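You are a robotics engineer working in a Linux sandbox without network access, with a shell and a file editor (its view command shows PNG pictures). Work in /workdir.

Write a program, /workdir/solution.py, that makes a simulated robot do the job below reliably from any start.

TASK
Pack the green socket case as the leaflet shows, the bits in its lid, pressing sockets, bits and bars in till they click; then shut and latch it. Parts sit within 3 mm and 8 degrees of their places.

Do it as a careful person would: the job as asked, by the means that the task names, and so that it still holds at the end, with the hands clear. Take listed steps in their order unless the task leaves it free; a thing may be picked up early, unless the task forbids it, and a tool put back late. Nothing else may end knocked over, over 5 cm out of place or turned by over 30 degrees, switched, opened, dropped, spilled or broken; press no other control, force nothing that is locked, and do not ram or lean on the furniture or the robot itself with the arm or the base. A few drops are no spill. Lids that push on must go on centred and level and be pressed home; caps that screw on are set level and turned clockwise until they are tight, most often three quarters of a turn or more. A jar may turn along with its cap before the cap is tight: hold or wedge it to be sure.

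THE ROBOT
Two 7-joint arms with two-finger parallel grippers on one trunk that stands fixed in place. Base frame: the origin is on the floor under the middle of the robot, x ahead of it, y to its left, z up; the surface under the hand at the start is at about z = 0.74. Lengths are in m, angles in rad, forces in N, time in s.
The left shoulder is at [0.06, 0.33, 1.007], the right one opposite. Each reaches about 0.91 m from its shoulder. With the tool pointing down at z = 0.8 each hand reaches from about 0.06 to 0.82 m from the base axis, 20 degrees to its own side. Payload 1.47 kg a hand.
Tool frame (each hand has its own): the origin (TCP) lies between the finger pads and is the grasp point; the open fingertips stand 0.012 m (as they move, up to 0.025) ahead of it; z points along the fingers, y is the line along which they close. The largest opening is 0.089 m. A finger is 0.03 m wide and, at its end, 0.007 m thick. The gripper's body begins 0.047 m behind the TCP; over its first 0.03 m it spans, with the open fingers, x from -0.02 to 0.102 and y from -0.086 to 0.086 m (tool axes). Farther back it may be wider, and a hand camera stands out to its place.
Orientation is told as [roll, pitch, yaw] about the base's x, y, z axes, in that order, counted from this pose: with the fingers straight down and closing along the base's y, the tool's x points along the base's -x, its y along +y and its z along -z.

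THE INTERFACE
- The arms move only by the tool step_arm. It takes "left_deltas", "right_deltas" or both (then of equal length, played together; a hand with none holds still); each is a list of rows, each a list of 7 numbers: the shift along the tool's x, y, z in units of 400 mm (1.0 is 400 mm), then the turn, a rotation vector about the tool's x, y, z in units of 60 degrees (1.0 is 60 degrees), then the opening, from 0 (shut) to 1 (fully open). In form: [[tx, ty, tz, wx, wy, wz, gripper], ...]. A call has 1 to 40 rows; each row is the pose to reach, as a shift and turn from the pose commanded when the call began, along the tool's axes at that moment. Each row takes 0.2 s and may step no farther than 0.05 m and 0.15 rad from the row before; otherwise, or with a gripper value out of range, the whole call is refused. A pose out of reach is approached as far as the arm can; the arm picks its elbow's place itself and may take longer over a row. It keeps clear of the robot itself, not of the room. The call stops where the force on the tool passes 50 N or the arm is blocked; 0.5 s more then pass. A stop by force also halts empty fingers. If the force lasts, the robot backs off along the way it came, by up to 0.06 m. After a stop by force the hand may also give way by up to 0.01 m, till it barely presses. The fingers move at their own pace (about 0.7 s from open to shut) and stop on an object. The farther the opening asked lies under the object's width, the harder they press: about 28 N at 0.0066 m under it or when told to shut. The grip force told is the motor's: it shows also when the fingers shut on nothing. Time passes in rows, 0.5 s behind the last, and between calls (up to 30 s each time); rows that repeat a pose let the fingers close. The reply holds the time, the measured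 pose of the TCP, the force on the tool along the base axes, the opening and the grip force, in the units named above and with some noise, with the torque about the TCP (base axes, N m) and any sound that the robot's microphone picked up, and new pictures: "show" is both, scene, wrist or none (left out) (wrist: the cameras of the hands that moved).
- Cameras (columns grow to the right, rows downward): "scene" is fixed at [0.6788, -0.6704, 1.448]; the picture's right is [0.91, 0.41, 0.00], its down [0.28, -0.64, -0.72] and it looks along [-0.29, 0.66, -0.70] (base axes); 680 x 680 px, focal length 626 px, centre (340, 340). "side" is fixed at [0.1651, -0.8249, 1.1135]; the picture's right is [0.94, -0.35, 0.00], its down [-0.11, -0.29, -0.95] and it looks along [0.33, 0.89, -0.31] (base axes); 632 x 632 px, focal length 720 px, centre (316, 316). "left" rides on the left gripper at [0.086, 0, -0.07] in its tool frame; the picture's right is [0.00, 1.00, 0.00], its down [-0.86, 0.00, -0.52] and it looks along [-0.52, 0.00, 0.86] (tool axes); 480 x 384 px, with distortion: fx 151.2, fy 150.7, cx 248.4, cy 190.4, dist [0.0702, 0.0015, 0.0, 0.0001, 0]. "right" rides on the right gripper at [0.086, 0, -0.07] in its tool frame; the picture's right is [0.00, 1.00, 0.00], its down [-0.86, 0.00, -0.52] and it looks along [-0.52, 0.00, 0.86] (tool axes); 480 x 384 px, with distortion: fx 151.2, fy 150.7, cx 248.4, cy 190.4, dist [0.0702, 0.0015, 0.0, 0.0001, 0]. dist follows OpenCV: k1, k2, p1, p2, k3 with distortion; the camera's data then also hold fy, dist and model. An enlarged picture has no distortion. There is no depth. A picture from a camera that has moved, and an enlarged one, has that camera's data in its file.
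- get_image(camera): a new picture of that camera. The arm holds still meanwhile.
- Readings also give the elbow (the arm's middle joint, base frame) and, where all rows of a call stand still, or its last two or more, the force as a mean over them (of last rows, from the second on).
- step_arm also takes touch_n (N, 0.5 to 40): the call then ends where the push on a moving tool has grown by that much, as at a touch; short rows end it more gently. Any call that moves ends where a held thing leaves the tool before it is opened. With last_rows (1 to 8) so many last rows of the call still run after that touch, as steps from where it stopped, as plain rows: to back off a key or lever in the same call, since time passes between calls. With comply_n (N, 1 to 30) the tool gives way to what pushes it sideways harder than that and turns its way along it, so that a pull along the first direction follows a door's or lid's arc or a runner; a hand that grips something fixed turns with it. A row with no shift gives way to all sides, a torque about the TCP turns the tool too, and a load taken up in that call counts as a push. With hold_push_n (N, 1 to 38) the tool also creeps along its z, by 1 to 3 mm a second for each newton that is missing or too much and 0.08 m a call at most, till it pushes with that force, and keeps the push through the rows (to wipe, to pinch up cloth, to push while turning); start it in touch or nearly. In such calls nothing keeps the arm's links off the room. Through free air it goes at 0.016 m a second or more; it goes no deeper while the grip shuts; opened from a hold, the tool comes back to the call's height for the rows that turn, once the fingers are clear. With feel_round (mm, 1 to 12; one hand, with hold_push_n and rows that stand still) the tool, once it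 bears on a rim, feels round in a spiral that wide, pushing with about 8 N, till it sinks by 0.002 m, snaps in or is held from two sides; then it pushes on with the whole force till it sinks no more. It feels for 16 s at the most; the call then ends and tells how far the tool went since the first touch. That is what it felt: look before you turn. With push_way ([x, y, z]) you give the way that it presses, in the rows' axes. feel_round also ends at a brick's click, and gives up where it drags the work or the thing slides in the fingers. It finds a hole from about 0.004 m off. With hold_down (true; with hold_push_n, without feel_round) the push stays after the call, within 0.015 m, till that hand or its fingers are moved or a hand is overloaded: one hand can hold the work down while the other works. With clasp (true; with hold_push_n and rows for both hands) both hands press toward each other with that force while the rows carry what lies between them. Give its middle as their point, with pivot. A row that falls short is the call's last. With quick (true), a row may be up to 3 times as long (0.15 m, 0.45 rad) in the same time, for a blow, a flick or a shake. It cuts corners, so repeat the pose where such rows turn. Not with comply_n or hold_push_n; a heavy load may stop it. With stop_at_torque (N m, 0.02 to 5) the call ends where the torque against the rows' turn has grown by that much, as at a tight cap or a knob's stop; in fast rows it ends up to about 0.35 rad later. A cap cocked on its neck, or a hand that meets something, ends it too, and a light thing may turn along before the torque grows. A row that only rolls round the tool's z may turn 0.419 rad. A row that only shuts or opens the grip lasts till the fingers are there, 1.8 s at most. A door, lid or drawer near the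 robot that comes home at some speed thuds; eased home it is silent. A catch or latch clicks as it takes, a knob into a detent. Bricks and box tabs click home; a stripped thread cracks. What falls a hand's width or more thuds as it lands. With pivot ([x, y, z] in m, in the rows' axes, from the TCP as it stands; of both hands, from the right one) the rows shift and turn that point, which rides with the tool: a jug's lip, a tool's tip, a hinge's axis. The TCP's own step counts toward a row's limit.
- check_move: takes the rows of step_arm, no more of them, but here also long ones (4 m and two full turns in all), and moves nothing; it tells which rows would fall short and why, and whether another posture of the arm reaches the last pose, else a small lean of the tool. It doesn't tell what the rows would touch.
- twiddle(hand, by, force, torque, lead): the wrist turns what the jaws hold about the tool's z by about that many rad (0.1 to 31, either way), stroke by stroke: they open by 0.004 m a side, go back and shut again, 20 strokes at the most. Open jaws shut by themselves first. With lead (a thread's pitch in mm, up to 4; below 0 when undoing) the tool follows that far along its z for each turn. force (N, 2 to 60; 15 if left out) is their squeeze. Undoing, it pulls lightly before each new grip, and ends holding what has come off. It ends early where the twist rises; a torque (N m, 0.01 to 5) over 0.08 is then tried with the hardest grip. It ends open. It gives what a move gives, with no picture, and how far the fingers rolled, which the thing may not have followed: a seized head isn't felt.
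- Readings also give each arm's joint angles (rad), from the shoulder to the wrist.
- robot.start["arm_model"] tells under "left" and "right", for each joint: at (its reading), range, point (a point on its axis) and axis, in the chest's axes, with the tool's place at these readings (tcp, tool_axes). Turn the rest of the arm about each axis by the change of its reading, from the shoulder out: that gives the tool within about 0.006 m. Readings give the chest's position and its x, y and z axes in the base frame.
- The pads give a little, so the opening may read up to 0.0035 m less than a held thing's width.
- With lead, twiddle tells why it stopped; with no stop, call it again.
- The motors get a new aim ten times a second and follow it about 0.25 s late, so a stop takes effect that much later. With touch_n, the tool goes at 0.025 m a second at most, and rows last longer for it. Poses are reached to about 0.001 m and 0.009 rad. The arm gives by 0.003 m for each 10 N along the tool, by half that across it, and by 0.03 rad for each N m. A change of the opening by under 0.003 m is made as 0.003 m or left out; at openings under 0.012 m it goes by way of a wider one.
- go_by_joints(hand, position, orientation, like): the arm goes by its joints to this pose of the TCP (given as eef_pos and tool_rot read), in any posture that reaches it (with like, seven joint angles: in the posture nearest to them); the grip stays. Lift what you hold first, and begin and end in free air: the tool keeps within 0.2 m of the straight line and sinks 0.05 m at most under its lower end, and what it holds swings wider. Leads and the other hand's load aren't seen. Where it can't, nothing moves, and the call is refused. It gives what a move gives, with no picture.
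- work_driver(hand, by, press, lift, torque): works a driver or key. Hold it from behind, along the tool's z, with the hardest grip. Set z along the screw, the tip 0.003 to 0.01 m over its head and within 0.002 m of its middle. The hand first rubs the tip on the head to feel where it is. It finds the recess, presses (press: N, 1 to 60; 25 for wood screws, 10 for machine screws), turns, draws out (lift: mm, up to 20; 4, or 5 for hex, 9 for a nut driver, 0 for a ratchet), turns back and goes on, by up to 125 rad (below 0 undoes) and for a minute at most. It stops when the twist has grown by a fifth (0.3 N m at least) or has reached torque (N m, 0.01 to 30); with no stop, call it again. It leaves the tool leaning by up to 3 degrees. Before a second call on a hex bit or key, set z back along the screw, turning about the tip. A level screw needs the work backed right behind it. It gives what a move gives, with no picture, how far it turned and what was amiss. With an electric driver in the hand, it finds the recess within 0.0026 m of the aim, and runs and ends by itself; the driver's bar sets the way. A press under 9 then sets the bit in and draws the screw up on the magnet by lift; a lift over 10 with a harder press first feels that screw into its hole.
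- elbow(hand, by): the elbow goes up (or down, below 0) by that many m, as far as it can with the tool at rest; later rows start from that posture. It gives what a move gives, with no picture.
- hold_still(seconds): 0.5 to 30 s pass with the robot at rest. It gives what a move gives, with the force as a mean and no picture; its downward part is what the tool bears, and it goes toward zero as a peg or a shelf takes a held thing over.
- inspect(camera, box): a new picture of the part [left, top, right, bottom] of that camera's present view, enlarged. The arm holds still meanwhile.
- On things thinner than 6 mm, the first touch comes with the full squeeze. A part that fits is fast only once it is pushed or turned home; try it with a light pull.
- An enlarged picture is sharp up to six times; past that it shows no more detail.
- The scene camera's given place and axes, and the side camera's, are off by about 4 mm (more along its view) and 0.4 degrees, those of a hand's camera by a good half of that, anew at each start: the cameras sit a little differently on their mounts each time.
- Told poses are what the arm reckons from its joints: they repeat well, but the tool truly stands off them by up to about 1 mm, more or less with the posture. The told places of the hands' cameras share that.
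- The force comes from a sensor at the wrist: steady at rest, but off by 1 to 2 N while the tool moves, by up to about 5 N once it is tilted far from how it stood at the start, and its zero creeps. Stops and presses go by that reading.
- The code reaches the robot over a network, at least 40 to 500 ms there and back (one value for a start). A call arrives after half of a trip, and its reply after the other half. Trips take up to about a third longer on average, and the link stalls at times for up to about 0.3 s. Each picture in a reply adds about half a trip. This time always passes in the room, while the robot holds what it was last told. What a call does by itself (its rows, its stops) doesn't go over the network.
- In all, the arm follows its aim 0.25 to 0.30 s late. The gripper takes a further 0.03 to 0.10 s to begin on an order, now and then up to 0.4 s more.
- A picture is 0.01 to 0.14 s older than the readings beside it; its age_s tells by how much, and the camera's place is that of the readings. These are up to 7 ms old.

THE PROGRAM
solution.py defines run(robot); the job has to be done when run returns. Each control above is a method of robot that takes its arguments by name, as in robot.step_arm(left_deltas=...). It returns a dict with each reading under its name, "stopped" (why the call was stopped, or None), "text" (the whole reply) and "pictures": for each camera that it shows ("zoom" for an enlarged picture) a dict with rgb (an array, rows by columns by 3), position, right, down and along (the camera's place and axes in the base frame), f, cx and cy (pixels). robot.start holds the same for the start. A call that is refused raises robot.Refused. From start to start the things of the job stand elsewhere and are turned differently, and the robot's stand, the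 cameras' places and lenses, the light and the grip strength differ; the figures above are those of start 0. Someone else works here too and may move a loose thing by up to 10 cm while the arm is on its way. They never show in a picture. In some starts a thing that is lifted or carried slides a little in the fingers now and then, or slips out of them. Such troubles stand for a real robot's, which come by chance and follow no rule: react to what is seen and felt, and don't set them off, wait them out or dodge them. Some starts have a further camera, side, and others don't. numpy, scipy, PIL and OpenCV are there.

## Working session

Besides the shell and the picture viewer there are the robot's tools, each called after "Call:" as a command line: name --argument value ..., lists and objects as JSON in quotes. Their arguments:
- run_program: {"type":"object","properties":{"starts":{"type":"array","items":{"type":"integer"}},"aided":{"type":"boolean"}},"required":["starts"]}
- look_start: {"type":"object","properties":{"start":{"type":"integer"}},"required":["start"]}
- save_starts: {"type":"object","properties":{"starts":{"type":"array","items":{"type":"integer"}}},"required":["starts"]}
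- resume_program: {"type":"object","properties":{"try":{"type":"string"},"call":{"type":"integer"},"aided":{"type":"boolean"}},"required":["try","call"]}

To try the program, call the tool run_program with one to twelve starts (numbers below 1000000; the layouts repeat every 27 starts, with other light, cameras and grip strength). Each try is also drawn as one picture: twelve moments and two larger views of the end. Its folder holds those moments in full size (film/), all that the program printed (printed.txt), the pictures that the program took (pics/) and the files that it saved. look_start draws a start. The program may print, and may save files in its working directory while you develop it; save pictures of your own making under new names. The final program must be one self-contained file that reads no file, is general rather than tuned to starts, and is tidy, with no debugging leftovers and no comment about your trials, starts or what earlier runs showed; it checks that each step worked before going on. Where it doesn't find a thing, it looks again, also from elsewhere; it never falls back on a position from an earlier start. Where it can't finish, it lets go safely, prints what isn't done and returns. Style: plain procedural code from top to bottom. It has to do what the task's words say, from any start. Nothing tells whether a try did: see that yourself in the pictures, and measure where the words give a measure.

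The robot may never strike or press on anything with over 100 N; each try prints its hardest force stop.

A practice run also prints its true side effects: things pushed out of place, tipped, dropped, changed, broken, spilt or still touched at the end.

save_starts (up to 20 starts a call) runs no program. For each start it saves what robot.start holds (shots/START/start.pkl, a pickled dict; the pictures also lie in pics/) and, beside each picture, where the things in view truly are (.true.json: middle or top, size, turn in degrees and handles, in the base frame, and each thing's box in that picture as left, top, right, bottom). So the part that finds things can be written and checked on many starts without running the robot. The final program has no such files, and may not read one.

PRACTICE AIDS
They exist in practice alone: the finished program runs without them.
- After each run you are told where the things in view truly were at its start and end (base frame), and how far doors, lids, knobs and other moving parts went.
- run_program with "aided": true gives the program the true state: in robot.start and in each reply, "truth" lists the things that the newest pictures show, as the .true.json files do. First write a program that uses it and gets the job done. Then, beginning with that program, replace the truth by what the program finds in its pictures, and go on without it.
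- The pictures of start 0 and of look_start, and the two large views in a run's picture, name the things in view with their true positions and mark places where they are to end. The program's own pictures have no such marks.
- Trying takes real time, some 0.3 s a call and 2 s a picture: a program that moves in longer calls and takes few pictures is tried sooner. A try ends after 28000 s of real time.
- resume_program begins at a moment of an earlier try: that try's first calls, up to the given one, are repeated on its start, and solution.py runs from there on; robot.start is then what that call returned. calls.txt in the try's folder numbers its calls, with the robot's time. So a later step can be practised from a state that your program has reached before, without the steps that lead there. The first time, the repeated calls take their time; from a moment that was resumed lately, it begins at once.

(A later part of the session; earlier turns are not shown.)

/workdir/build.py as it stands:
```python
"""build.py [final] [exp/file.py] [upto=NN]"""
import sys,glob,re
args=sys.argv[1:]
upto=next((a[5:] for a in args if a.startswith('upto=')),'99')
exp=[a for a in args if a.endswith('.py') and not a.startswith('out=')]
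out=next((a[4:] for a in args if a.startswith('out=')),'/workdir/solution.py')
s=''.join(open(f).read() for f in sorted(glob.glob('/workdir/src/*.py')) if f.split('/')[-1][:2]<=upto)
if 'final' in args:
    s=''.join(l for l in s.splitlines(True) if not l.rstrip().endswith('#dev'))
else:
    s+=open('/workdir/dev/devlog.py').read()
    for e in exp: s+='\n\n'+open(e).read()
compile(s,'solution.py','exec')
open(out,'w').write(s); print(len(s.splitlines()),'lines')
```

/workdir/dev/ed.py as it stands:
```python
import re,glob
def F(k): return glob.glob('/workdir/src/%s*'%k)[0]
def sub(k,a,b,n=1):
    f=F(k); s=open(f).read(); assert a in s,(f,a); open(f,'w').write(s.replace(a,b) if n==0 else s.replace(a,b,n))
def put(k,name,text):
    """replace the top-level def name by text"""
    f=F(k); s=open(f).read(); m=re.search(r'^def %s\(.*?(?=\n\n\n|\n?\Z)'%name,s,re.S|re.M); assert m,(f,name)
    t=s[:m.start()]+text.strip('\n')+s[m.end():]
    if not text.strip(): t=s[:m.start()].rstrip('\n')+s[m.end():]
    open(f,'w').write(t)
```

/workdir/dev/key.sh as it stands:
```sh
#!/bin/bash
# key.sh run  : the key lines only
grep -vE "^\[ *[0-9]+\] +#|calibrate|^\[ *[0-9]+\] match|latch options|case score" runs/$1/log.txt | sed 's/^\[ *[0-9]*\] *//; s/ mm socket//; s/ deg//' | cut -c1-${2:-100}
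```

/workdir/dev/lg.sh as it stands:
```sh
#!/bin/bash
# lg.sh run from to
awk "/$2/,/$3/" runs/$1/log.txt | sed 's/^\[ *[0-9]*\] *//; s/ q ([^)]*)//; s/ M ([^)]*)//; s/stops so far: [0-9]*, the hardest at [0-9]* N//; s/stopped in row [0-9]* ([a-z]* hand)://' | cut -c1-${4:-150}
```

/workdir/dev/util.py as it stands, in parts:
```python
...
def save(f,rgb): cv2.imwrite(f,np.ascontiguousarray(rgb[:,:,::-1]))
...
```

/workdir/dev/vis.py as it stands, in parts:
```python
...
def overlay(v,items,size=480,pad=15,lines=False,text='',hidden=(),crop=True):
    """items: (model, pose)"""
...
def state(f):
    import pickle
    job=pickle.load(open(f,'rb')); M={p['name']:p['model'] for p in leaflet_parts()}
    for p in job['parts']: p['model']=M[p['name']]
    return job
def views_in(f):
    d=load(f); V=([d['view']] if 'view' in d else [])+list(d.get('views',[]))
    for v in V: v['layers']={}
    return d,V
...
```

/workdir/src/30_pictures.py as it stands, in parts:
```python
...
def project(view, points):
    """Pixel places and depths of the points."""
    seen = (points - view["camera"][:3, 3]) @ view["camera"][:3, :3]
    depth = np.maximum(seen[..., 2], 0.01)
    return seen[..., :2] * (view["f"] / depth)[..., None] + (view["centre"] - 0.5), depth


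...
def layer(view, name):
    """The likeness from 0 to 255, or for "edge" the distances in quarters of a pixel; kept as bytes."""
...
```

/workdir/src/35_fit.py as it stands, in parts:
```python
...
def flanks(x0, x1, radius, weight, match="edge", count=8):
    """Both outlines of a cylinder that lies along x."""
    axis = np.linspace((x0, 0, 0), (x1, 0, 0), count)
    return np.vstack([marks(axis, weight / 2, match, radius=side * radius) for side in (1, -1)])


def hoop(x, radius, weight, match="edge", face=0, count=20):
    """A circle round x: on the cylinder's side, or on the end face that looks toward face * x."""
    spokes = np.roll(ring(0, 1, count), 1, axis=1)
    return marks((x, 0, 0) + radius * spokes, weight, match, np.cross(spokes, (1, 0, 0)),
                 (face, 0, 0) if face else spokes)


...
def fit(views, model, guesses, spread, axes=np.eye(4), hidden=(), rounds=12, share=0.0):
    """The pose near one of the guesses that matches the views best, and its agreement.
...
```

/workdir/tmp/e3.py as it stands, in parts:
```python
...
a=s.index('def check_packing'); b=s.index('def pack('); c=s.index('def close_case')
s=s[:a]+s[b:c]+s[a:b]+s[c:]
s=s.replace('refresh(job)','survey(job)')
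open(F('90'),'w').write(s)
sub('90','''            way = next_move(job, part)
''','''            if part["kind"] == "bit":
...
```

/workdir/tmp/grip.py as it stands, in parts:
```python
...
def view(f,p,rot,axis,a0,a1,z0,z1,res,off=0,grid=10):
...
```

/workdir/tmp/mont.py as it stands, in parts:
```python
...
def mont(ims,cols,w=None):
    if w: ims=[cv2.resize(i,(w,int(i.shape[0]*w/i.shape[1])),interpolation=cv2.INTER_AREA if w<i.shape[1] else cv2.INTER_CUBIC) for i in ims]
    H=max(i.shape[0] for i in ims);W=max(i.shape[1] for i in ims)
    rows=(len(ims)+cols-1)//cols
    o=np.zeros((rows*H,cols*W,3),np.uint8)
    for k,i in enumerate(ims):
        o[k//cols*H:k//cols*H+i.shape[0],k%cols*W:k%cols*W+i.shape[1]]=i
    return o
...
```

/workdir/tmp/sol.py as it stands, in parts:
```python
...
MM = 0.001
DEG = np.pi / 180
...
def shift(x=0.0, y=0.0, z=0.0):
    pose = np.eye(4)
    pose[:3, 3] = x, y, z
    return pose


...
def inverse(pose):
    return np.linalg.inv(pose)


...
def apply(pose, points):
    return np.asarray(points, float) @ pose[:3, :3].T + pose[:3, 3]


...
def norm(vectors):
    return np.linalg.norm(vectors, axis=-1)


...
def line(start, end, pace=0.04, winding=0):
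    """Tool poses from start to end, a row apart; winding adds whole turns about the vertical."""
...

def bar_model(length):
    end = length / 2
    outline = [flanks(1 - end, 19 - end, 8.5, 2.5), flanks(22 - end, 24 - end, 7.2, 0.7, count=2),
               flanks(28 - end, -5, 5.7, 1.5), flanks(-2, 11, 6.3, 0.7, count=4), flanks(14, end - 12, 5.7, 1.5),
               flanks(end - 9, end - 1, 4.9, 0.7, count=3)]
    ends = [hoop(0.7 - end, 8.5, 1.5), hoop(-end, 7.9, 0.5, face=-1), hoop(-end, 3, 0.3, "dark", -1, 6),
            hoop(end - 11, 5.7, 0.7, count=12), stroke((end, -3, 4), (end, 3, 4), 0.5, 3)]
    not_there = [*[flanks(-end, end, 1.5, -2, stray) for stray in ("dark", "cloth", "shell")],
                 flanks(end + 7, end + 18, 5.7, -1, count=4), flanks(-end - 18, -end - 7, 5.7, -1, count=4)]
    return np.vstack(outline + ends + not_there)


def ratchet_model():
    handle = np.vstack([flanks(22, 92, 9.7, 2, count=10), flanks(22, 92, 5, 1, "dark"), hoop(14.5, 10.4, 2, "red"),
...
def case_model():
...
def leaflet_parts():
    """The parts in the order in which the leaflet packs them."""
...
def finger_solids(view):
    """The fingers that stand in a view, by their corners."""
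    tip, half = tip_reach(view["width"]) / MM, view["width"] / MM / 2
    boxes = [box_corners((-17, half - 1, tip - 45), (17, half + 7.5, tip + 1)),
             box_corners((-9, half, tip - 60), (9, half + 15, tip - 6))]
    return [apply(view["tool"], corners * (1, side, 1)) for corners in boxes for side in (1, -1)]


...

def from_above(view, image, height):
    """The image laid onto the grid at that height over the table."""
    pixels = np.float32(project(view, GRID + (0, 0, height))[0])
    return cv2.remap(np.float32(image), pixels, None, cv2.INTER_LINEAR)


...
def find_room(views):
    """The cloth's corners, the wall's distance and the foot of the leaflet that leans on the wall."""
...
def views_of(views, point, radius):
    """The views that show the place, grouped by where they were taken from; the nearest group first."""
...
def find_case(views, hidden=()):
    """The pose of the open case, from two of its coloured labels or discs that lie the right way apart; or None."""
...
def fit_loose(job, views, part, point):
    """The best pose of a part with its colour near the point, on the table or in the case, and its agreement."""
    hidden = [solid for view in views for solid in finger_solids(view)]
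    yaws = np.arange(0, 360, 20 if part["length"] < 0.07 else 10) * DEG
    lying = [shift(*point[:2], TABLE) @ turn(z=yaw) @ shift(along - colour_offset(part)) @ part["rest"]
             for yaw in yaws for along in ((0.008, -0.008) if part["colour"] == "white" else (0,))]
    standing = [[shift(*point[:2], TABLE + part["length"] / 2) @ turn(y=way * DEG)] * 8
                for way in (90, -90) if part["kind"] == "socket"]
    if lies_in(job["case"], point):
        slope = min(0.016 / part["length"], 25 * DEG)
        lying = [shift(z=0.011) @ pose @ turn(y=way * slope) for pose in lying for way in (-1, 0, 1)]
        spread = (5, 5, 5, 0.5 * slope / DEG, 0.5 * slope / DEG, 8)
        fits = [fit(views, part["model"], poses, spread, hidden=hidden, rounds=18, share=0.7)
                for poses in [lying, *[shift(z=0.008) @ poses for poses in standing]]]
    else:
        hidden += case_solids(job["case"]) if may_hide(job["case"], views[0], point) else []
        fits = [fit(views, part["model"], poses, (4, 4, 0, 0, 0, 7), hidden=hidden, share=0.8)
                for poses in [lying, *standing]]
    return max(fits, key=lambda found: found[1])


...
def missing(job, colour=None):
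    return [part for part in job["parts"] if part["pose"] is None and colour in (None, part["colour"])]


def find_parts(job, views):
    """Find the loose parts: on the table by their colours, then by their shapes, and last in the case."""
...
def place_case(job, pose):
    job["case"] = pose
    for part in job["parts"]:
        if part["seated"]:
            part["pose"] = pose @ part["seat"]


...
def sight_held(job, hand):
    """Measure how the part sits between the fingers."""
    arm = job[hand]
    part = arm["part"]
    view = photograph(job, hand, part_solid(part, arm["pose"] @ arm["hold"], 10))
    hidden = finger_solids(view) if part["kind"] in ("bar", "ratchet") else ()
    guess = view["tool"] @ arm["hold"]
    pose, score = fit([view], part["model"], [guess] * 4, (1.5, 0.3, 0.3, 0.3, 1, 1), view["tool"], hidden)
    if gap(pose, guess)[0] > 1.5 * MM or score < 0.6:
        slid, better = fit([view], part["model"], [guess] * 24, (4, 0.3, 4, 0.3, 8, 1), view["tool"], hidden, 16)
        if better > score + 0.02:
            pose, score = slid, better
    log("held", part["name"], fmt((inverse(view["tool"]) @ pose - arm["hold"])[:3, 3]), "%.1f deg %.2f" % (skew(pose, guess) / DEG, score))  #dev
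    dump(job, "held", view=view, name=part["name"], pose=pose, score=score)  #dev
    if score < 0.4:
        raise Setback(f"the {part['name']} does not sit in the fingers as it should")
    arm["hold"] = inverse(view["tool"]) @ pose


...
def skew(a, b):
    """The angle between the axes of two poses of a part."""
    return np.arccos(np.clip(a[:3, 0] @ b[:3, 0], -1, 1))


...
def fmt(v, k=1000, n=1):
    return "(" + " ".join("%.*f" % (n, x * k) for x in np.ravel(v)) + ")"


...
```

```bash
cd /workdir && bash dev/lg.sh 018_start110 "contact 13" "=====" 112 | sed 's/ t[0-9]* / /' ; bash dev/lg.sh 018_start110 "contact 14" "=====" 125 | sed 's/ t[0-9]* / /'; bash dev/key.sh 018_start110 | sed -n '/===== long bar/,/===== ratchet/p' | tr '\n' ';'
```

```text
contact 13 mm socket (0.2 -0.1 7.2)
#240 l n1 (520.7 128.3 796.6) (84 -0 -0) err (0.3 0.2 3.1) F (-2.4 0.3 6.2) w 19.2/0.0 g28  
#241 l n1 (520.3 128.4 796.1) (84 -0 0) err (2.4 -0.6 6.6) F (0.0 -0.9 8.7) w 19.2/0.0 g28  
#242 l n1 (520.0 128.4 795.9) (84 -1 0) err (4.3 -1.3 10.4) F (-0.5 -0.1 15.5) w 19.2/0.0 g28  
#243 l n1 (519.8 128.4 795.6) (84 -1 0) err (5.5 -1.9 12.6) F (-0.1 0.1 18.7) w 19.2/0.0 g28  
#244 l n1 (519.2 128.2 794.2) (84 -1 0) err (6.2 -2.6 13.7) F (0.8 -0.2 20.3) w 19.2/0.0 g28  
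#245 l n1 (519.2 128.1 793.2) (84 -1 0) err (7.5 -3.2 15.2) F (2.0 -1.3 20.5) w 19.2/0.0 g28  
#246 l n1 (519.0 128.1 791.6) (84 -2 0) err (8.3 -3.6 16.1) F (3.1 -1.6 21.1) w 19.2/0.0 g28  
#247 l n1 (519.2 128.4 790.0) (84 -2 0) err (9.4 -3.6 17.0) F (3.1 -1.6 22.1) w 19.2/0.0 g28  
#248 l n1 (519.3 128.2 787.8) (84 -2 0) err (10.4 -4.1 17.3) F (3.6 -1.1 22.8) w 19.2/0.0 g28  
#249 l n2 (519.9 128.0 788.0) (84 -0 0) err (0.6 -0.2 0.2) F (1.9 -0.9 -0.2) w 19.2/0.0 g28  
case (-0.2 0.2 -0.5) 0.0 deg 0.83
held 13 mm socket (-0.5 0.0 -5.6) 1.8 deg 0.71
on peg (-0.4 -0.4 3.8) 1.7 deg
#252 l n1 (518.9 128.2 787.7) (84 0 0) err (-0.4 0.0 -0.1) F (0.0 -0.4 0.5) w 22.8/23.2 g0  
#253 l n2 (518.8 128.4 813.1) (84 0 0) err (-0.5 0.2 0.3) F (0.2 -0.4 0.3) w 22.8/23.2 g0  
#254 l n1 (520.2 129.2 813.2) (84 0 0) err (0.0 0.6 0.4) F (-0.2 -0.6 0.2) w 22.8/23.2 g0  
#255 l n1 (520.0 129.1 813.2) (84 -0 0) err (-0.2 0.5 0.4) F (0.2 -0.5 0.5) w 0.0/0.0 g23  
#256 l n7 (520.1 129.2 803.8) (84 -0 0) err (-0.1 0.6 10.0) F (0.2 -0.2 1.1) w 0.0/0.0 g23 {'touch_n': 4}  
press from (5.0)
#257 l n1 (520.5 129.3 803.8) (84 -0 -0) err (0.4 0.1 4.0) F (-2.4 1.4 7.7) w 0.0/0.0 g23  
#258 l n1 (520.5 129.6 803.6) (84 -1 -0) err (2.8 -0.6 7.8) F (-1.4 1.4 13.3) w 0.0/0.0 g23  
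#259 l n1 (519.6 129.7 803.5) (84 -1 0) err (3.5 -1.2 10.2) F (-0.3 1.3 15.7) w 0.0/0.0 g22  
#260 l n1 (519.3 130.1 803.6) (84 -1 0) err (4.5 -1.6 12.8) F (-0.6 0.9 20.0) w 0.0/0.0 g22  
#261 l n1 (518.9 130.2 803.5) (84 -1 0) err (5.5 -2.1 15.2) F (-0.6 1.0 22.6) w 0.0/0.0 g22  
#262 l n1 (518.4 130.3 803.1) (84 -1 0) err (6.4 -2.7 17.3) F (-0.3 1.7 25.2) w 0.0/0.0 g22  
#263 l n1 (518.4 130.5 799.6) (84 -2 0) err (7.8 -3.3 16.3) F (1.2 0.1 24.1) w 0.0/0.0 g22  heard: snap
#264 l n1 (517.2 130.6 799.7) (84 -0 0) err (-1.2 0.1 0.1) F (-0.1 -0.1 1.8) w 0.0/0.0 g22  
#265 l n3 (517.8 130.5 834.4) (84 -0 0) err (-0.6 0.0 -0.6) F (-0.3 -0.4 0.3) w 0.0/0.0 g23  
===== 13 mm socket clicked True
contact 14 mm socket (0.1 0.1 6.5)
#296 l n1 (517.0 97.4 796.4) (84 0 -0) err (0.1 0.0 3.8) F (-2.6 1.0 4.9) w 20.0/0.0 g27  
#297 l n1 (516.6 97.6 795.8) (84 -0 -0) err (2.1 -0.9 7.2) F (-1.1 -0.2 9.0) w 20.0/0.0 g28  
#298 l n1 (516.4 97.6 794.8) (84 -1 -0) err (4.1 -1.8 10.2) F (0.3 0.4 11.9) w 20.0/0.0 g28  
#299 l n1 (515.9 97.9 794.1) (84 -1 0) err (5.6 -2.5 13.5) F (0.4 -0.2 17.0) w 20.0/0.0 g28  
#300 l n1 (515.9 98.0 793.8) (84 -1 0) err (6.8 -3.0 15.7) F (0.8 -0.3 20.2) w 20.0/0.0 g27  
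#301 l n1 (515.8 98.1 790.0) (84 -1 0) err (7.9 -3.5 14.4) F (3.8 -1.9 17.4) w 20.0/0.0 g28  heard: snap
#302 l n1 (515.3 98.2 790.0) (84 0 -0) err (-0.5 0.1 0.0) F (0.8 -1.0 -2.3) w 20.0/0.0 g28  
#303 l n1 (515.4 98.0 791.3) (84 0 -0) err (-0.4 -0.1 1.3) F (-0.4 -0.8 0.2) w 24.0/24.0 g0  
#304 l n3 (515.2 98.5 835.6) (84 0 -0) err (-0.6 0.4 0.6) F (-0.1 -0.4 0.0) w 24.0/24.0 g0  
===== 14 mm socket clicked True
===== long bar clicked True;--- move short bar right (0 4) cost 0.1 seat;sight short bar (-2.4 2.9 0.0) 2.5 0.53;!!!!! the fingers did not close on the short bar;--- move short bar right (0 -3) cost 0.1 seat;sight short bar (15.1 2.9 0.0) 88.0 -0.13;!!!!! the short bar is not where it was;survey (467.1 116.7 740.0) [];--- move short bar left (0 -4) cost 0.1 seat;sight short bar (-1.1 3.4 0.0) 0.3 0.63;case (0.3 1.0 -0.4) 0.1 0.82;held short bar (10.1 -0.2 -2.8) 4.5 0.22;!!!!! the short bar does not sit in the fingers as it should;held short bar (2.3 0.1 0.2) 0.3 0.21;held short bar (3.4 0.1 4.7) 10.4 0.27;held short bar (-5.0 0.2 -3.0) 21.3 0.40;held short bar (0.4 -0.0 -0.4) 1.3 0.15;survey (467.7 116.9 740.0) [];--- move short bar left (-0 4) cost 0.0 seat;sight short bar (-0.6 -3.1 0.0) 0.5 0.65;case (-0.4 -0.7 -0.1) -0.0 0.79;held short bar (0.8 -0.0 -0.1) 1.1 0.49;case (-0.1 0.2 -0.0) -0.0 0.66;held short bar (0.1 -0.1 -0.0) 0.3 0.51;contact short bar (-0.2 -0.0 8.5);press from (2.9);===== short bar clicked True;--- move ratchet right (0 0) cost 0.0 seat;sight ratchet (0.5 1.7 0.0) 0.7 0.69;case (1.3 1.8 0.5) -0.9 0.56;held ratchet (0.4 -0.0 0.2) 0.4 0.79;case (-2.2 -2.2 0.2) 1.0 0.57;held ratchet (-0.1 0.0 0.0) 0.2 0.75;contact ratchet (0.5 0.3 3.2);case (1.3 -0.5 -0.3) -0.2 0.54;held ratchet (0.2 -0.1 0.0) 2.0 0.76;contact ratchet (-0.4 0.1 4.2);case (0.3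 -0.2 -0.2) 0.1 0.54;held ratchet (-0.4 -0.1 0.4) 1.0 0.73;contact ratchet (0.0 0.1 4.2);!!!!! the ratchet does not go into its seat;held ratchet (-0.3 0.1 0.4) 0.8 0.75;put down at (0.1);--- move ratchet left (0 0) cost 0.0 seat;sight ratchet (0.6 -0.5 0.0) 0.3 0.76;case (0.2 0.7 0.2) 0.2 0.56;held ratchet (0.7 0.0 0.0) 0.1 0.82;case (0.2 0.6 0.2) -0.1 0.50;case (0.2 0.1 -0.1) -0.1 0.56;held ratchet (-0.0 -0.3 0.4) 0.2 0.81;contact ratchet (0.2 0.2 3.3);case (-0.2 0.4 0.1) -0.0 0.57;held ratchet (-0.2 0.1 0.5) 1.7 0.80;contact ratchet (-0.2 0.4 3.2);case (0.4 -0.5 0.1) 0.1 0.54;held ratchet (-0.1 -0.1 0.0) 0.8 0.80;contact ratchet (-0.1 0.4 3.7);!!!!! the ratchet does not go into its seat;held ratchet (-0.2 -0.1 0.4) 0.8 0.77;put down at (-0.0);--- move ratchet left (0 0) cost 0.0 seat;sight ratchet (0.8 -0.6 0.0) 0.3 0.77;case (0.5 -0.2 -0.1) -0.0 0.52;held ratchet (0.4 -0.1 0.1) 0.2 0.83;case (-0.3 0.5 0.2) -0.1 0.51;case (-0.6 0.5 0.2) -0.1 0.55;held ratchet (0.0 0.0 -0.1) 0.1 0.80;contact ratchet (-0.3 0.0 4.3);case (-0.3 0.0 -0.1) -0.0 0.55;held ratchet (0.1 0.0 0.2) 1.5 0.79;case (0.1 0.5 0.1) -0.1 0.48;case (0.2 0.0 -0.2) -0.1 0.51;case (0.8 -1.0 -0.3) 0.4 0.51;!!!!! the case is not where it was;held ratchet (-0.1 -0.2 0.3) 0.3 0.81;put down at (0.0);survey (467.7 117.2 740.0) [];--- move ratchet left (0 0) cost 0.0 seat;sight ratchet (-0.3 -1.0 0.0) 0.2 0.75;case (1.2 -0.3 0.3) -0.2 0.55;held ratchet (0.5 0.0 0.2) 1.0 0.82;case (-0.4 0.5 0.4) -0.0 0.50;case (-0.5 -0.9 0.0) 0.3 0.53;held ratchet (0.0 -0.1 0.1) 0.2 0.81;contact ratchet (0.2 -0.1 3.5);case (0.0 0.1 0.0) -0.0 0.56;held ratchet (-0.4 -0.0 0.1) 1.2 0.78;contact ratchet (-0.5 0.4 0.6);case (1.9 0.2 -0.1) -0.4 0.52;case (0.4 0.2 -0.0) -0.2 0.58;seated ratchet (-0.8 0.1 0.1) 0.6 0.81;===== ratchet clicked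 True;
```

```bash
cd /workdir && cat > dev/show.py <<'EOF'
"""show.py run name tags [size] [first] [count] : montage of dumps"""
import sys; sys.path.insert(0,'/workdir/dev')
from vis import *
run,name,tags=sys.argv[1:4]; size=int(sys.argv[4]) if len(sys.argv)>4 else 300
first=int(sys.argv[5]) if len(sys.argv)>5 else 0; count=int(sys.argv[6]) if len(sys.argv)>6 else 12
M={p['name']:p['model'] for p in leaflet_parts()}; M['case']=case_model(); ims=[]
for f in sorted(glob.glob(f'/workdir/runs/{run}/d*.pkl')):
    b=f.split('/')[-1]
    if b[6:-4] not in tags.split(',') or int(b[1:5])<first: continue
    d,V=views_in(f)
    if name not in d.get('name',''): continue
    ims.append(overlay(V[0],[(M[d['name']],d['pose'])],size,pad=40,hidden=d.get('hidden',()),text='%s %s %.2f'%(b[1:-4],d['name'][:6],d['score']),crop=d['name']!='case' and 'full' not in sys.argv,lines='lines' in sys.argv))
    if len(ims)==count: break
save('/workdir/tmp/s1.png',mont(ims,min(len(ims),1300//size),size))
EOF
timeout 200 python3 dev/show.py 018_start110 "short bar" sight,held 320 0 12 full
```

```text
(no output)
```

View /workdir/tmp/s1.png

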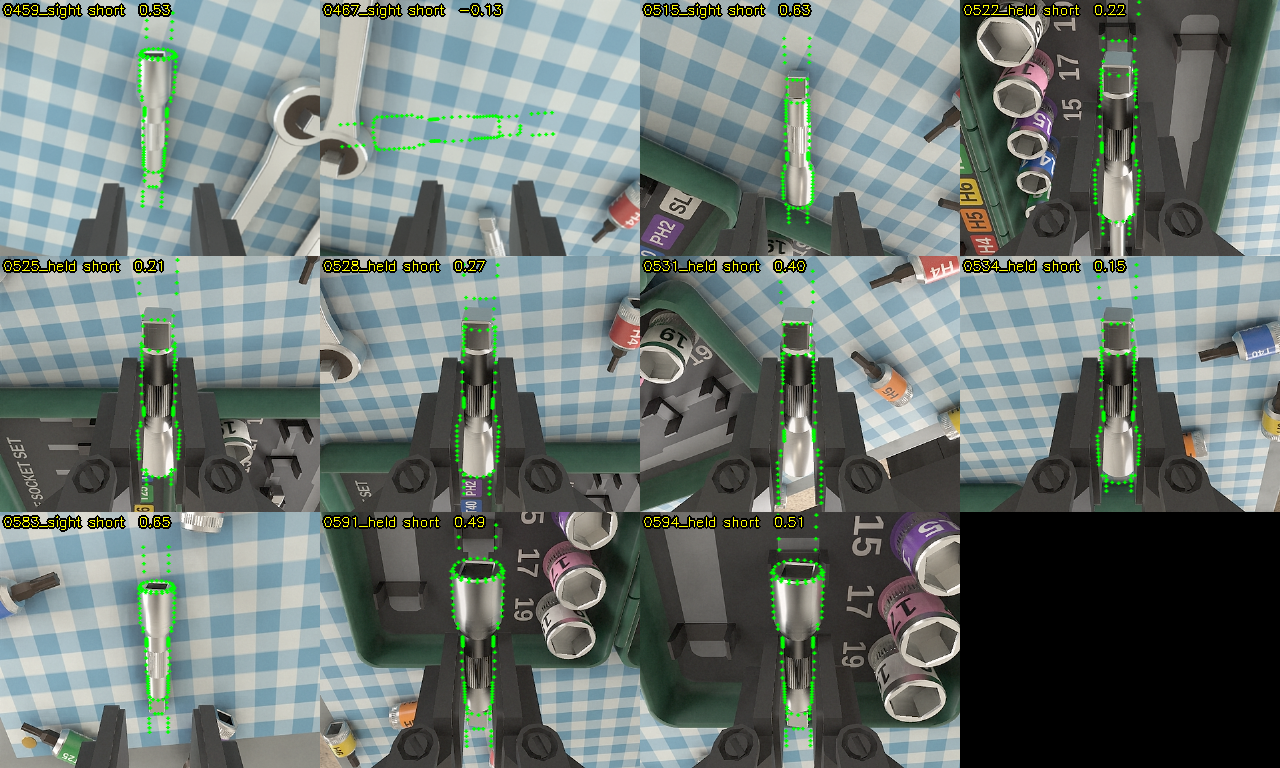

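```bash
cd /workdir && cat > tmp/b1.py <<'EOF'
import sys; sys.path.insert(0,'/workdir/dev')
from vis import *
ims=[]
for f in ['018_start110/d0522_held','018_start110/d0525_held','018_start110/d0591_held','018_start110/d0459_sight','018_start110/d0515_sight']+[x[14:-4] for x in sorted(glob.glob('/workdir/runs/018_start11*/d*_held.pkl'))+sorted(glob.glob('/workdir/runs/018_start113/d*_sight.pkl')) if b'long bar' in open(x,'rb').read()[-3000:]]:
    d,V=views_in(f'/workdir/runs/{f}.pkl'); v=V[0]
    m=bar_model(150 if 'long' in d['name'] else 75)
    o=overlay(v,[(m,d['pose'])],600,crop=False,lines=True,text='')[:,220:380].copy()
    cv2.putText(o,f[9:18]+' %.2f'%d['score'],(3,14),0,.45,(255,255,0),1); ims.append(o)
print(len(ims)); ims=ims[:16]; ims+=[ims[0]*0]*(16-len(ims))
save('/workdir/tmp/s1.png',np.vstack([np.hstack(ims[:8]),np.hstack(ims[8:])]))
EOF
timeout 200 python3 tmp/b1.py; bash dev/key.sh 018_start113 | sed -n '/===== 19/,/===== ratchet/p' | tr '\n' ';'
```

```text
16
===== 19 clicked True;survey (385.9 -7.0 740.0) [];--- move long bar left (0 1) cost 0.2 seat;sight long bar (-1.0 -1.5 0.0) 0.8 0.46;!!!!! the long bar is not where it was;survey (386.3 -6.9 740.0) [];--- move long bar left (0 -1) cost 0.2 seat;sight long bar (1.3 0.2 0.0) 0.0 0.57;case (-0.3 2.3 0.1) 0.0 0.77;held long bar (0.0 -0.2 4.5) 2.7 0.40;!!!!! the long bar does not sit in the fingers as it should;held long bar (0.4 -0.5 -3.9) 1.6 0.46;put down at (3.0);--- move long bar left (-0 1) cost 0.0 seat;sight long bar (-0.0 -0.9 0.0) 0.5 0.53;case (-0.7 -1.7 -0.3) 0.2 0.80;held long bar (-0.8 0.1 -0.1) 1.5 0.58;case (0.5 -0.5 0.1) 0.6 0.62;held long bar (-0.7 0.2 -2.0) 8.5 0.51;contact long bar (0.2 0.2 11.3);case (0.0 0.9 -0.7) -0.7 0.76;held long bar (0.2 -0.5 0.0) 0.3 0.47;case (-0.4 -0.1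 -0.6) -0.0 0.71;held long bar (0.1 0.0 2.6) 8.0 0.54;contact long bar (0.4 -0.4 0.6);press from (0.6);===== long bar clicked True;--- move short bar right (0 3) cost 0.0 seat;sight short bar (-2.2 -0.6 0.0) 0.7 0.51;case (-0.2 -0.9 -1.1) -0.1 0.80;held short bar (-0.4 0.0 0.8) 0.2 0.47;case (0.5 -0.1 -1.1) 0.3 0.67;held short bar (1.1 -0.2 -0.1) 0.5 0.47;contact short bar (0.1 -0.1 7.2);press from (1.0);===== short bar clicked True;--- move ratchet right (12 0) cost 4.8 (552.0 -304.0 753.0);sight ratchet (-0.8 0.3 0.0) 0.9 0.78;held ratchet (-0.4 0.8 6.6) 10.2 0.75;put down at (0.4);--- move ratchet right (0 0) cost 0.0 seat;sight ratchet (1.5 0.3 0.0) 0.1 0.69;case (0.4 0.2 -0.7) -0.3 0.59;held ratchet (0.1 0.2 0.7) 0.2 0.82;case (-0.9 0.5 -0.5) -0.0 0.54;held ratchet (-0.2 -0.2 0.2) 0.3 0.81;contact ratchet (0.1 -0.4 2.6);case (0.3 -0.7 -0.8) 0.2 0.58;held ratchet (0.1 -0.3 0.1) 0.7 0.83;contact ratchet (-0.2 0.2 0.1);case (-0.2 0.2 -0.5) 0.0 0.58;seated ratchet (0.5 -0.2 -0.4) 0.6 0.79;===== ratchet clicked True;
```

View /workdir/tmp/s1.png

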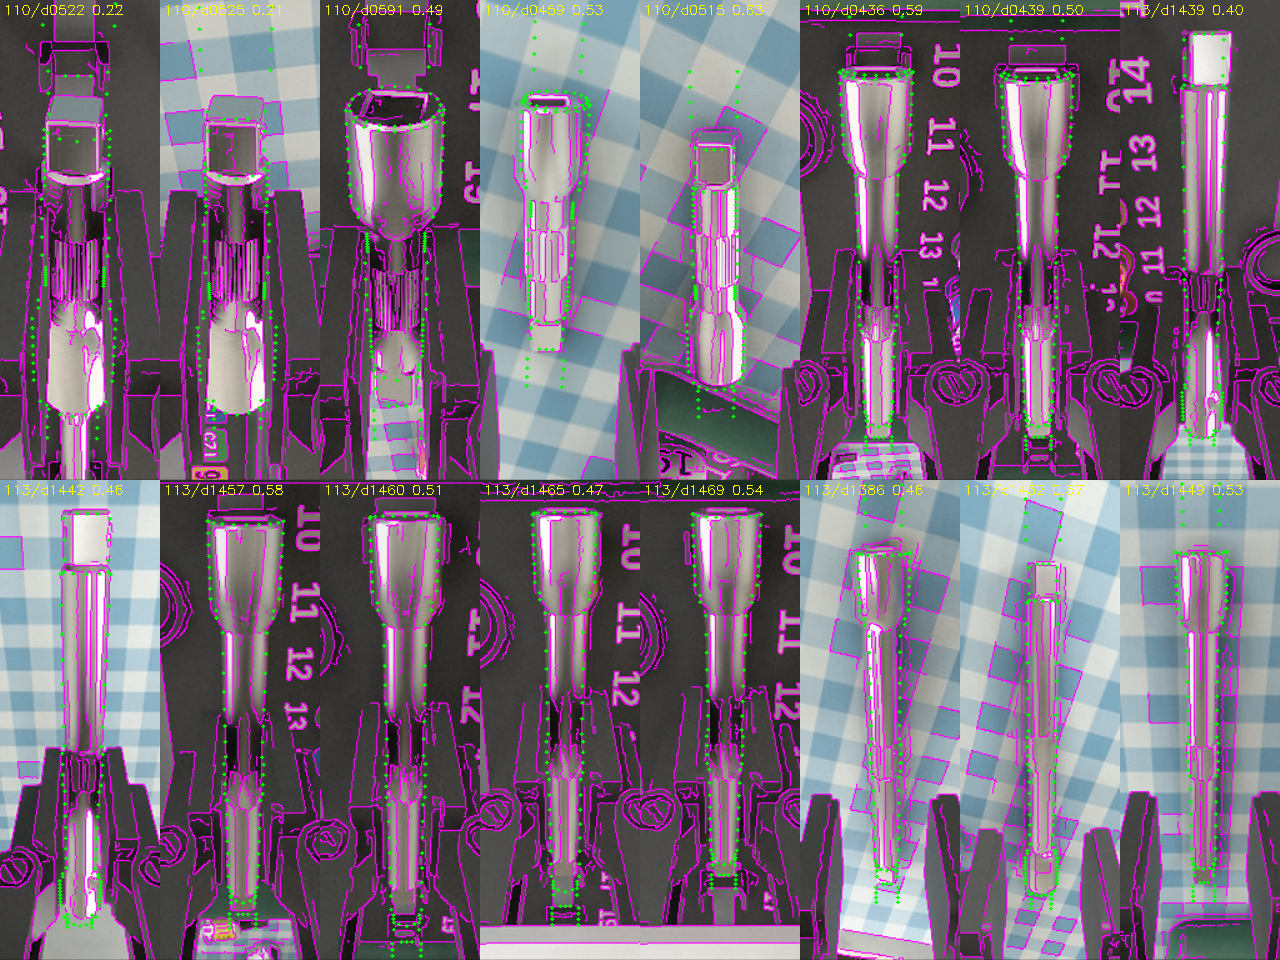

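```bash
cd /workdir && cat > tmp/b2.py <<'EOF'
import sys; sys.path.insert(0,'/workdir/dev')
from vis import *
ims=[]
F=[x for x in sorted(glob.glob('/workdir/runs/01[68]_start*/d*_sight.pkl')) if b' bar' in open(x,'rb').read()[-3000:]]
for name in ('short','long'):
  for f in F:
    d,V=views_in(f); v=V[0]
    if name not in d['name'] or d['score']<.45: continue
    k=8; X,Y=np.meshgrid(np.arange(-80,80,1/k),np.arange(-4.5,4.5,1/k)); L=37.5 if name=='short' else 75
    R=np.interp(X,[-L+19,-L+25,L-11,L-10.9],[8.5,5.7,5.7,4.75])
    P=apply(d['pose'],np.dstack([X,Y*2,R])*MM); px=np.float32(project(v,P)[0])
    o=cv2.remap(v['rgb'],px,None,cv2.INTER_CUBIC)
    for x in range(-80,80,5): cv2.line(o,((x+80)*k,0),((x+80)*k,4+4*(x%10==0)+8*(x==0)),(255,0,0),1)
    cv2.putText(o,f[14:30]+' %+.0f'%(apply(inverse(d['pose']),v['camera'][:3,3])[0]*1000),(3,66),0,.4,(200,0,0),1); ims.append(o)
save('/workdir/tmp/s1.png',np.vstack(ims))
EOF
timeout 200 python3 tmp/b2.py
```

```text
(no output)
```

View /workdir/tmp/s1.png

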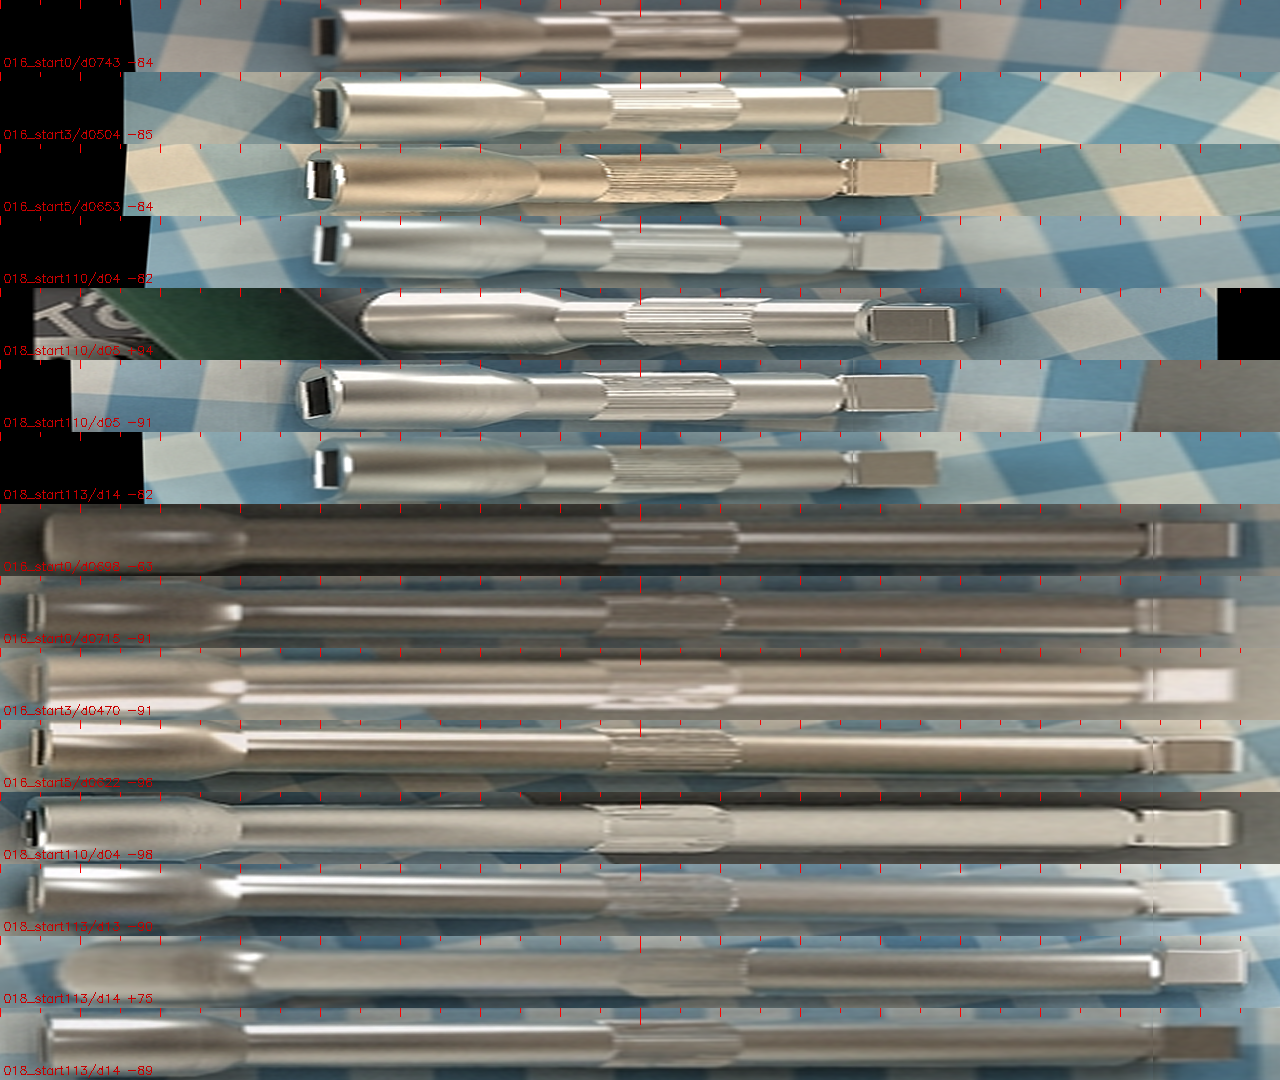

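```bash
cd /workdir && cat > tmp/e5.py <<'EOF'
import sys; sys.path.insert(0,'/workdir/dev')
from ed import *
put('40','bar_model','''
def bar_model(length):
    end = length / 2
    outline = [flanks(1 - end, 18 - end, 8.5, 2.5), flanks(21 - end, 23 - end, 7.2, 0.5, count=2),
               flanks(27 - end, -5, 5.7, end / 60), flanks(-3, 11, 6, 0.5, count=4),
               flanks(14, end - 13, 5.7, end / 50), flanks(end - 9, end - 1, 4.9, 0.8, count=3)]
    crosswise = [hoop(0.5 - end, 8.4, 2.5), hoop(-end, 7.9, 0.5, face=-1), hoop(-end, 3, 0.3, "dark", -1, 6),
                 hoop(25.2 - end, 5.7, 1.5), hoop(-4, 5.9, 1), hoop(12, 5.9, 1.2), hoop(end - 11.7, 5.6, 2),
                 hoop(end - 0.3, 4.9, 2)]
    not_there = [*[flanks(-end, end, 1.5, -2, stray) for stray in ("dark", "cloth", "shell")],
                 flanks(end + 7, end + 18, 5.7, -1, count=4), flanks(-end - 18, -end - 7, 5.7, -1, count=4)]
    return np.vstack(outline + crosswise + not_there)
''')
EOF
python3 tmp/e5.py; cat > tmp/b3.py <<'EOF'
import sys; sys.path.insert(0,'/workdir/dev')
from vis import *
P={p['name']:p for p in leaflet_parts()}
F=[x for x in sorted(glob.glob('/workdir/runs/01[68]_start*/d*_[sh][ie][gl]*.pkl')) if b' bar' in open(x,'rb').read()[-3000:]]
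job={'case':shift(5,5,0)}
for f in F:
    d,V=views_in(f); v=V[0]; p=P[d['name']]
    if 'sight' in f:
        pose,s=fit_loose(job,V,p,d['pose'][:3,3]); print(f[14:-4],d['name'],'%.2f -> %.2f'%(d['score'],s),fmt((inverse(d['pose'])@pose)[:2,3]),'%.1f'%(skew(pose,d['pose'])/DEG))
    else:
        m=p['model'][p['model'][:,11]>0]
        pose,s=fit([v],m,[d['pose']]*24,(4,.3,4,.3,8,1),v['tool'],finger_solids(v),16)
        h0=inverse(v['tool'])@d['pose']; h=inverse(v['tool'])@pose
        print('     held %.2f -> %.2f'%(d['score'],s),fmt(h0[:3,3]),'%.1f'%(np.arcsin(h0[2,0])/DEG),'->',fmt(h[:3,3]),'%.1f'%(np.arcsin(h[2,0])/DEG))
EOF
timeout 400 python3 tmp/b3.py
```

```text
016_start0/d0698_sight long bar 0.63 -> 0.56 (-0.0 0.1) 0.0
     held 0.73 -> 0.67 (-13.3 0.1 21.0) -21.1 -> (-13.5 -0.0 21.9) -21.8
016_start0/d0715_sight long bar 0.63 -> 0.53 (-0.0 -0.0) 0.0
     held 0.70 -> 0.62 (-6.2 -0.0 20.0) -0.3 -> (-6.1 -0.1 20.0) -1.4
     held 0.67 -> 0.60 (-5.7 -0.0 19.9) -0.7 -> (-5.9 -0.0 20.0) -0.3
016_start0/d0743_sight short bar 0.64 -> 0.53 (0.6 -0.3) 0.4
     held 0.74 -> 0.72 (4.4 0.3 20.2) -0.2 -> (4.5 0.3 19.9) 0.2
     held 0.75 -> 0.68 (4.3 0.3 20.2) -0.3 -> (4.3 0.3 19.8) -0.7
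016_start3/d0470_sight long bar 0.62 -> 0.57 (0.2 0.1) 0.1
     held 0.71 -> 0.62 (-5.5 0.1 19.3) -0.1 -> (-5.5 0.1 18.8) -0.4
     held 0.61 -> 0.52 (-6.1 -0.0 19.4) -0.5 -> (-5.7 0.1 19.4) -0.4
016_start3/d0504_sight short bar 0.70 -> 0.62 (0.4 -0.1) 0.6
     held 0.82 -> 0.77 (4.4 0.2 20.4) 0.2 -> (4.6 0.3 20.3) 0.6
     held 0.80 -> 0.78 (4.2 -0.1 20.5) -0.2 -> (4.3 -0.1 20.4) 0.2
016_start5/d0576_sight long bar 0.40 -> 0.24 (-11.9 -9.7) 7.6
016_start5/d0622_sight long bar 0.61 -> 0.54 (0.2 -0.1) 0.0
     held 0.70 -> 0.67 (-5.8 -0.1 20.4) -0.1 -> (-7.1 -0.1 21.0) -4.1
     held 0.68 -> 0.65 (-5.2 -0.1 20.4) -0.3 -> (-5.1 -0.0 19.7) 0.5
016_start5/d0653_sight short bar 0.66 -> 0.58 (-0.1 -0.2) 0.3
     held 0.80 -> 0.78 (5.0 -0.1 20.6) -0.7 -> (5.5 -0.0 19.7) -0.6
     held 0.81 -> 0.77 (4.7 -0.2 20.8) -1.3 -> (5.5 -0.2 19.8) 0.1
018_start110/d0429_sight long bar 0.65 -> 0.56 (-0.3 0.0) 0.0
     held 0.59 -> 0.68 (-5.2 -0.1 21.1) -0.5 -> (-6.1 -0.1 21.3) -0.0
     held 0.50 -> 0.59 (-5.6 -0.0 21.0) -0.7 -> (-5.5 -0.0 20.9) -0.1
018_start110/d0459_sight short bar 0.53 -> 0.52 (0.4 -1.1) 1.5
018_start110/d0467_sight short bar -0.13 -> -0.04 (-12.5 -9.1) 24.7
018_start110/d0515_sight short bar 0.63 -> 0.58 (1.6 -0.2) 0.2
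     held 0.22 -> 0.62 (5.0 -0.2 18.5) 4.4 -> (-3.3 -0.3 21.5) -0.9
     held 0.21 -> 0.68 (-2.7 0.1 21.5) -0.3 -> (-5.7 -0.0 23.9) 0.5
     held 0.27 -> 0.66 (-1.7 0.1 26.0) 10.3 -> (-4.7 0.1 23.1) -0.0
     held 0.40 -> 0.62 (-10.1 0.2 18.3) 21.3 -> (-8.0 -0.2 25.8) 2.1
     held 0.15 -> 0.67 (-4.7 -0.0 20.9) 1.3 -> (-4.1 -0.1 22.3) -0.4
018_start110/d0583_sight short bar 0.65 -> 0.62 (-0.3 -0.1) 0.1
     held 0.49 -> 0.79 (5.6 -0.0 20.4) -1.1 -> (5.7 0.0 20.9) 0.1
     held 0.51 -> 0.78 (5.7 -0.1 20.4) -0.8 -> (5.7 -0.1 20.8) -0.3
018_start113/d1386_sight long bar 0.46 -> 0.45 (-0.3 -1.0) 1.2
018_start113/d1432_sight long bar 0.57 -> 0.55 (0.8 0.1) 0.1
     held 0.40 -> 0.58 (5.5 -0.2 25.4) 2.7 -> (6.0 -0.3 22.0) -0.1
     held 0.46 -> 0.63 (5.9 -0.5 17.0) -1.5 -> (6.0 -0.3 21.3) -0.2
018_start113/d1449_sight long bar 0.53 -> 0.52 (0.7 -0.0) 0.0
     held 0.58 -> 0.67 (-6.7 0.1 21.1) -1.5 -> (-7.0 -0.0 21.7) -1.3
     held 0.51 -> 0.57 (-7.4 0.3 19.1) -10.0 -> (-8.2 0.1 21.4) -6.2
     held 0.47 -> 0.62 (-7.2 -0.2 19.1) -10.0 -> (-6.8 -0.2 20.8) -1.8
     held 0.54 -> 0.66 (-7.1 -0.2 21.7) -2.0 -> (-6.8 -0.2 20.9) -1.5
018_start113/d1488_sight short bar 0.51 -> 0.48 (0.2 0.1) 0.1
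     held 0.47 -> 0.70 (4.1 0.0 22.2) 0.2 -> (4.1 0.0 22.4) 0.7
     held 0.47 -> 0.72 (5.1 -0.1 22.1) -0.1 -> (4.1 0.1 21.9) 0.5
```

```bash
cd /workdir && cat > dev/resurvey.py <<'EOF'
"""resurvey.py file... : redo surveys with the seated flags of the checkpoint before"""
import sys; sys.path.insert(0,'/workdir/dev')
from vis import *
import os
only=os.environ.get('ONLY','')
sol.log=lambda *a: print('  ',*[x for x in a[1:] if only in x]) if a[0]=='match' and any(only in x for x in a[1:]) else 0
for f in sys.argv[1:]:
    n=int(f.split('/')[-1][1:5]); K=sorted(glob.glob(os.path.dirname(f)+'/k*.pkl'))
    job=state([k for k in K if int(k[-8:-4])<n][-1]); d,V=views_in(f)
    if 'room' not in job: job['room']=find_room(V)
    case=find_case(V)
    print(f)
    if case is None: continue
    place_case(job,case); find_parts(job,V); print('   missing',[p['name'] for p in missing(job)],[fmt(p['pose'][:2,3],n=0) for p in job['parts'] if only and only in p['name'] and p['pose'] is not None])
EOF
(ONLY=bar timeout 500 python3 dev/resurvey.py runs/017_start{3,5,10,14,18,26}/d0040_survey.pkl > tmp/o1.txt &  sleep 3; ONLY=bar timeout 500 python3 dev/resurvey.py runs/018_start{109,110,113,118}/d0040_survey.pkl runs/018_start113/d14*survey.pkl runs/016_start0/d0040_survey.pkl > tmp/o2.txt; wait); cat tmp/o1.txt tmp/o2.txt
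```

```text
runs/017_start3/d0040_survey.pkl
   long bar (59 0 0 0 0 0 0 0 0 0) short bar (0 0 0 0 0 66 0 0 0 0)
   missing [] ['(441 503)', '(605 -113)']
runs/017_start5/d0040_survey.pkl
   long bar (52 0 0 0 0 0 0 0 0 0 0) short bar (0 56 0 0 0 0 0 0 0 0 0)
   missing [] ['(400 193)', '(511 -270)']
runs/017_start10/d0040_survey.pkl
   long bar (0 0 0 0 0 0 0 0 0 58) short bar (0 0 54 0 0 0 0 0 0 0)
   missing [] ['(509 414)', '(493 -178)']
runs/017_start14/d0040_survey.pkl
   long bar (51 0 0 0 0 0 0 0 0 0 0) short bar (0 0 0 0 0 0 49 0 0 0 0)
   missing [] ['(765 334)', '(571 -180)']
runs/017_start18/d0040_survey.pkl
   long bar (59 0 0 0 0 0 0 0 0 0 0 0) short bar (0 50 0 0 0 0 0 0 0 0 0 0)
   missing [] ['(625 162)', '(549 -302)']
runs/017_start26/d0040_survey.pkl
   long bar (50 0 0 0 0 0 0 0 0 0 0) short bar (0 0 0 0 54 0 0 0 0 0 0)
   missing [] ['(763 389)', '(579 -222)']
runs/018_start109/d0040_survey.pkl
   long bar (56 0 0 0 0 0 0 0 0 0) short bar (0 0 51 0 0 0 0 0 0 0)
   missing [] ['(649 289)', '(594 -260)']
runs/018_start110/d0040_survey.pkl
   long bar (62 0 0 0 0 0 0 0 0 0 0 0 0) short bar (0 0 48 0 0 0 0 0 0 0 0 0 0)
   missing [] ['(681 306)', '(556 -166)']
runs/018_start113/d0040_survey.pkl
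   long bar (0 48 0 0 0 0 0 0 0 0 0 0 0 0) short bar (0 0 0 0 0 47 0 0 0 0 0 0 0 0)
   missing [] ['(400 192)', '(513 -270)']
runs/018_start118/d0040_survey.pkl
   long bar (0 0 0 0 0 0 0 0 0 0) short bar (0 0 0 56 0 0 0 0 0 0)
   long bar (0 0 0 0 0 0 0 0)
   long bar (0 0 0 0 0 0 0 0 0 0 0 0 0 0)
   missing ['long bar'] ['(494 -178)']
runs/018_start113/d1427_survey.pkl
   long bar (0 0 0 0 0 0 0 0 0 0 0 0 0 0) short bar (0 0 0 0 47 0 0 0 0 0 0 0 0 0)
   long bar (0 0 0 0 0 0 0 0 0 0 0 0)
   long bar (0 0 0 0 0 0 0 0 0 0 0 0 0 0)
   missing ['long bar'] ['(511 -271)']Traceback (most recent call last):
  File "/workdir/dev/resurvey.py", line 9, in <module>
    job=state([k for k in K if int(k[-8:-4])<n][-1]); d,V=views_in(f)
              ~~~~~~~~~~~~~~~~~~~~~~~~~~~~~~~~~^^^^
IndexError: list index out of range
```

```bash
cd /workdir && cat > tmp/e6.py <<'EOF'
import sys; sys.path.insert(0,'/workdir/dev')
from ed import *
sub('45','''    return max(fits, key=lambda found: found[1])
''','''    pose, score = max(fits, key=lambda found: found[1])
    return pose, score * (MIRROR_ALLOWANCE if part["kind"] == "bar" else 1)
''')
sub('45','''

def from_above(''','''# The bare bars mirror what they lie on, so less of their outline shows.
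MIRROR_ALLOWANCE = 1.2


def from_above(''')
sub('55','''    guess = view["tool"] @ arm["hold"]
    pose, score = fit([view], part["model"], [guess] * 4''','''    model = part["model"][part["model"][:, 11] > 0] if part["kind"] == "bar" else part["model"]
    guess = view["tool"] @ arm["hold"]
    pose, score = fit([view], model, [guess] * 4''')
sub('55','''slid, better = fit([view], part["model"], ''','''slid, better = fit([view], model, ''')
sub('55','better > score + 0.02','better > score + 0.04')
EOF
python3 tmp/e6.py; cat > tmp/b4.py <<'EOF'
import sys; sys.path.insert(0,'/workdir/dev')
from vis import *
sol.log=lambda *a:0
ims=[]
for f,pt in [('018_start118/d0040',(.509,.414,.747)),('018_start113/d1427',(.400,.192,.747))]:
    d,V=views_in(f'/workdir/runs/{f}_survey.pkl'); pt=np.array(pt)
    job={'case':find_case(V)}; p=leaflet_parts()[8]
    for g in views_of(V,pt,.075)[:2]:
        pose,s=fit_loose(job,g,p,pt); print(f,s,pose[:3,3])
        v=min(g,key=lambda v:norm(project(v,pt)[0]-(240,192)))
        ims.append(overlay(v,[(p['model'][:1],pose)],330,crop=False,lines=True))
        ims.append(cv2.resize(np.dstack([layer(v,'busy')]*3),(330,264)))
save('/workdir/tmp/s1.png',mont(ims,4,330))
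EOF
timeout 200 python3 tmp/b4.py
```

```text
018_start118/d0040 0.6671786337277643 [0.51 0.41 0.75]
018_start113/d1427 0.5391802653811352 [0.39 0.21 0.75]
```

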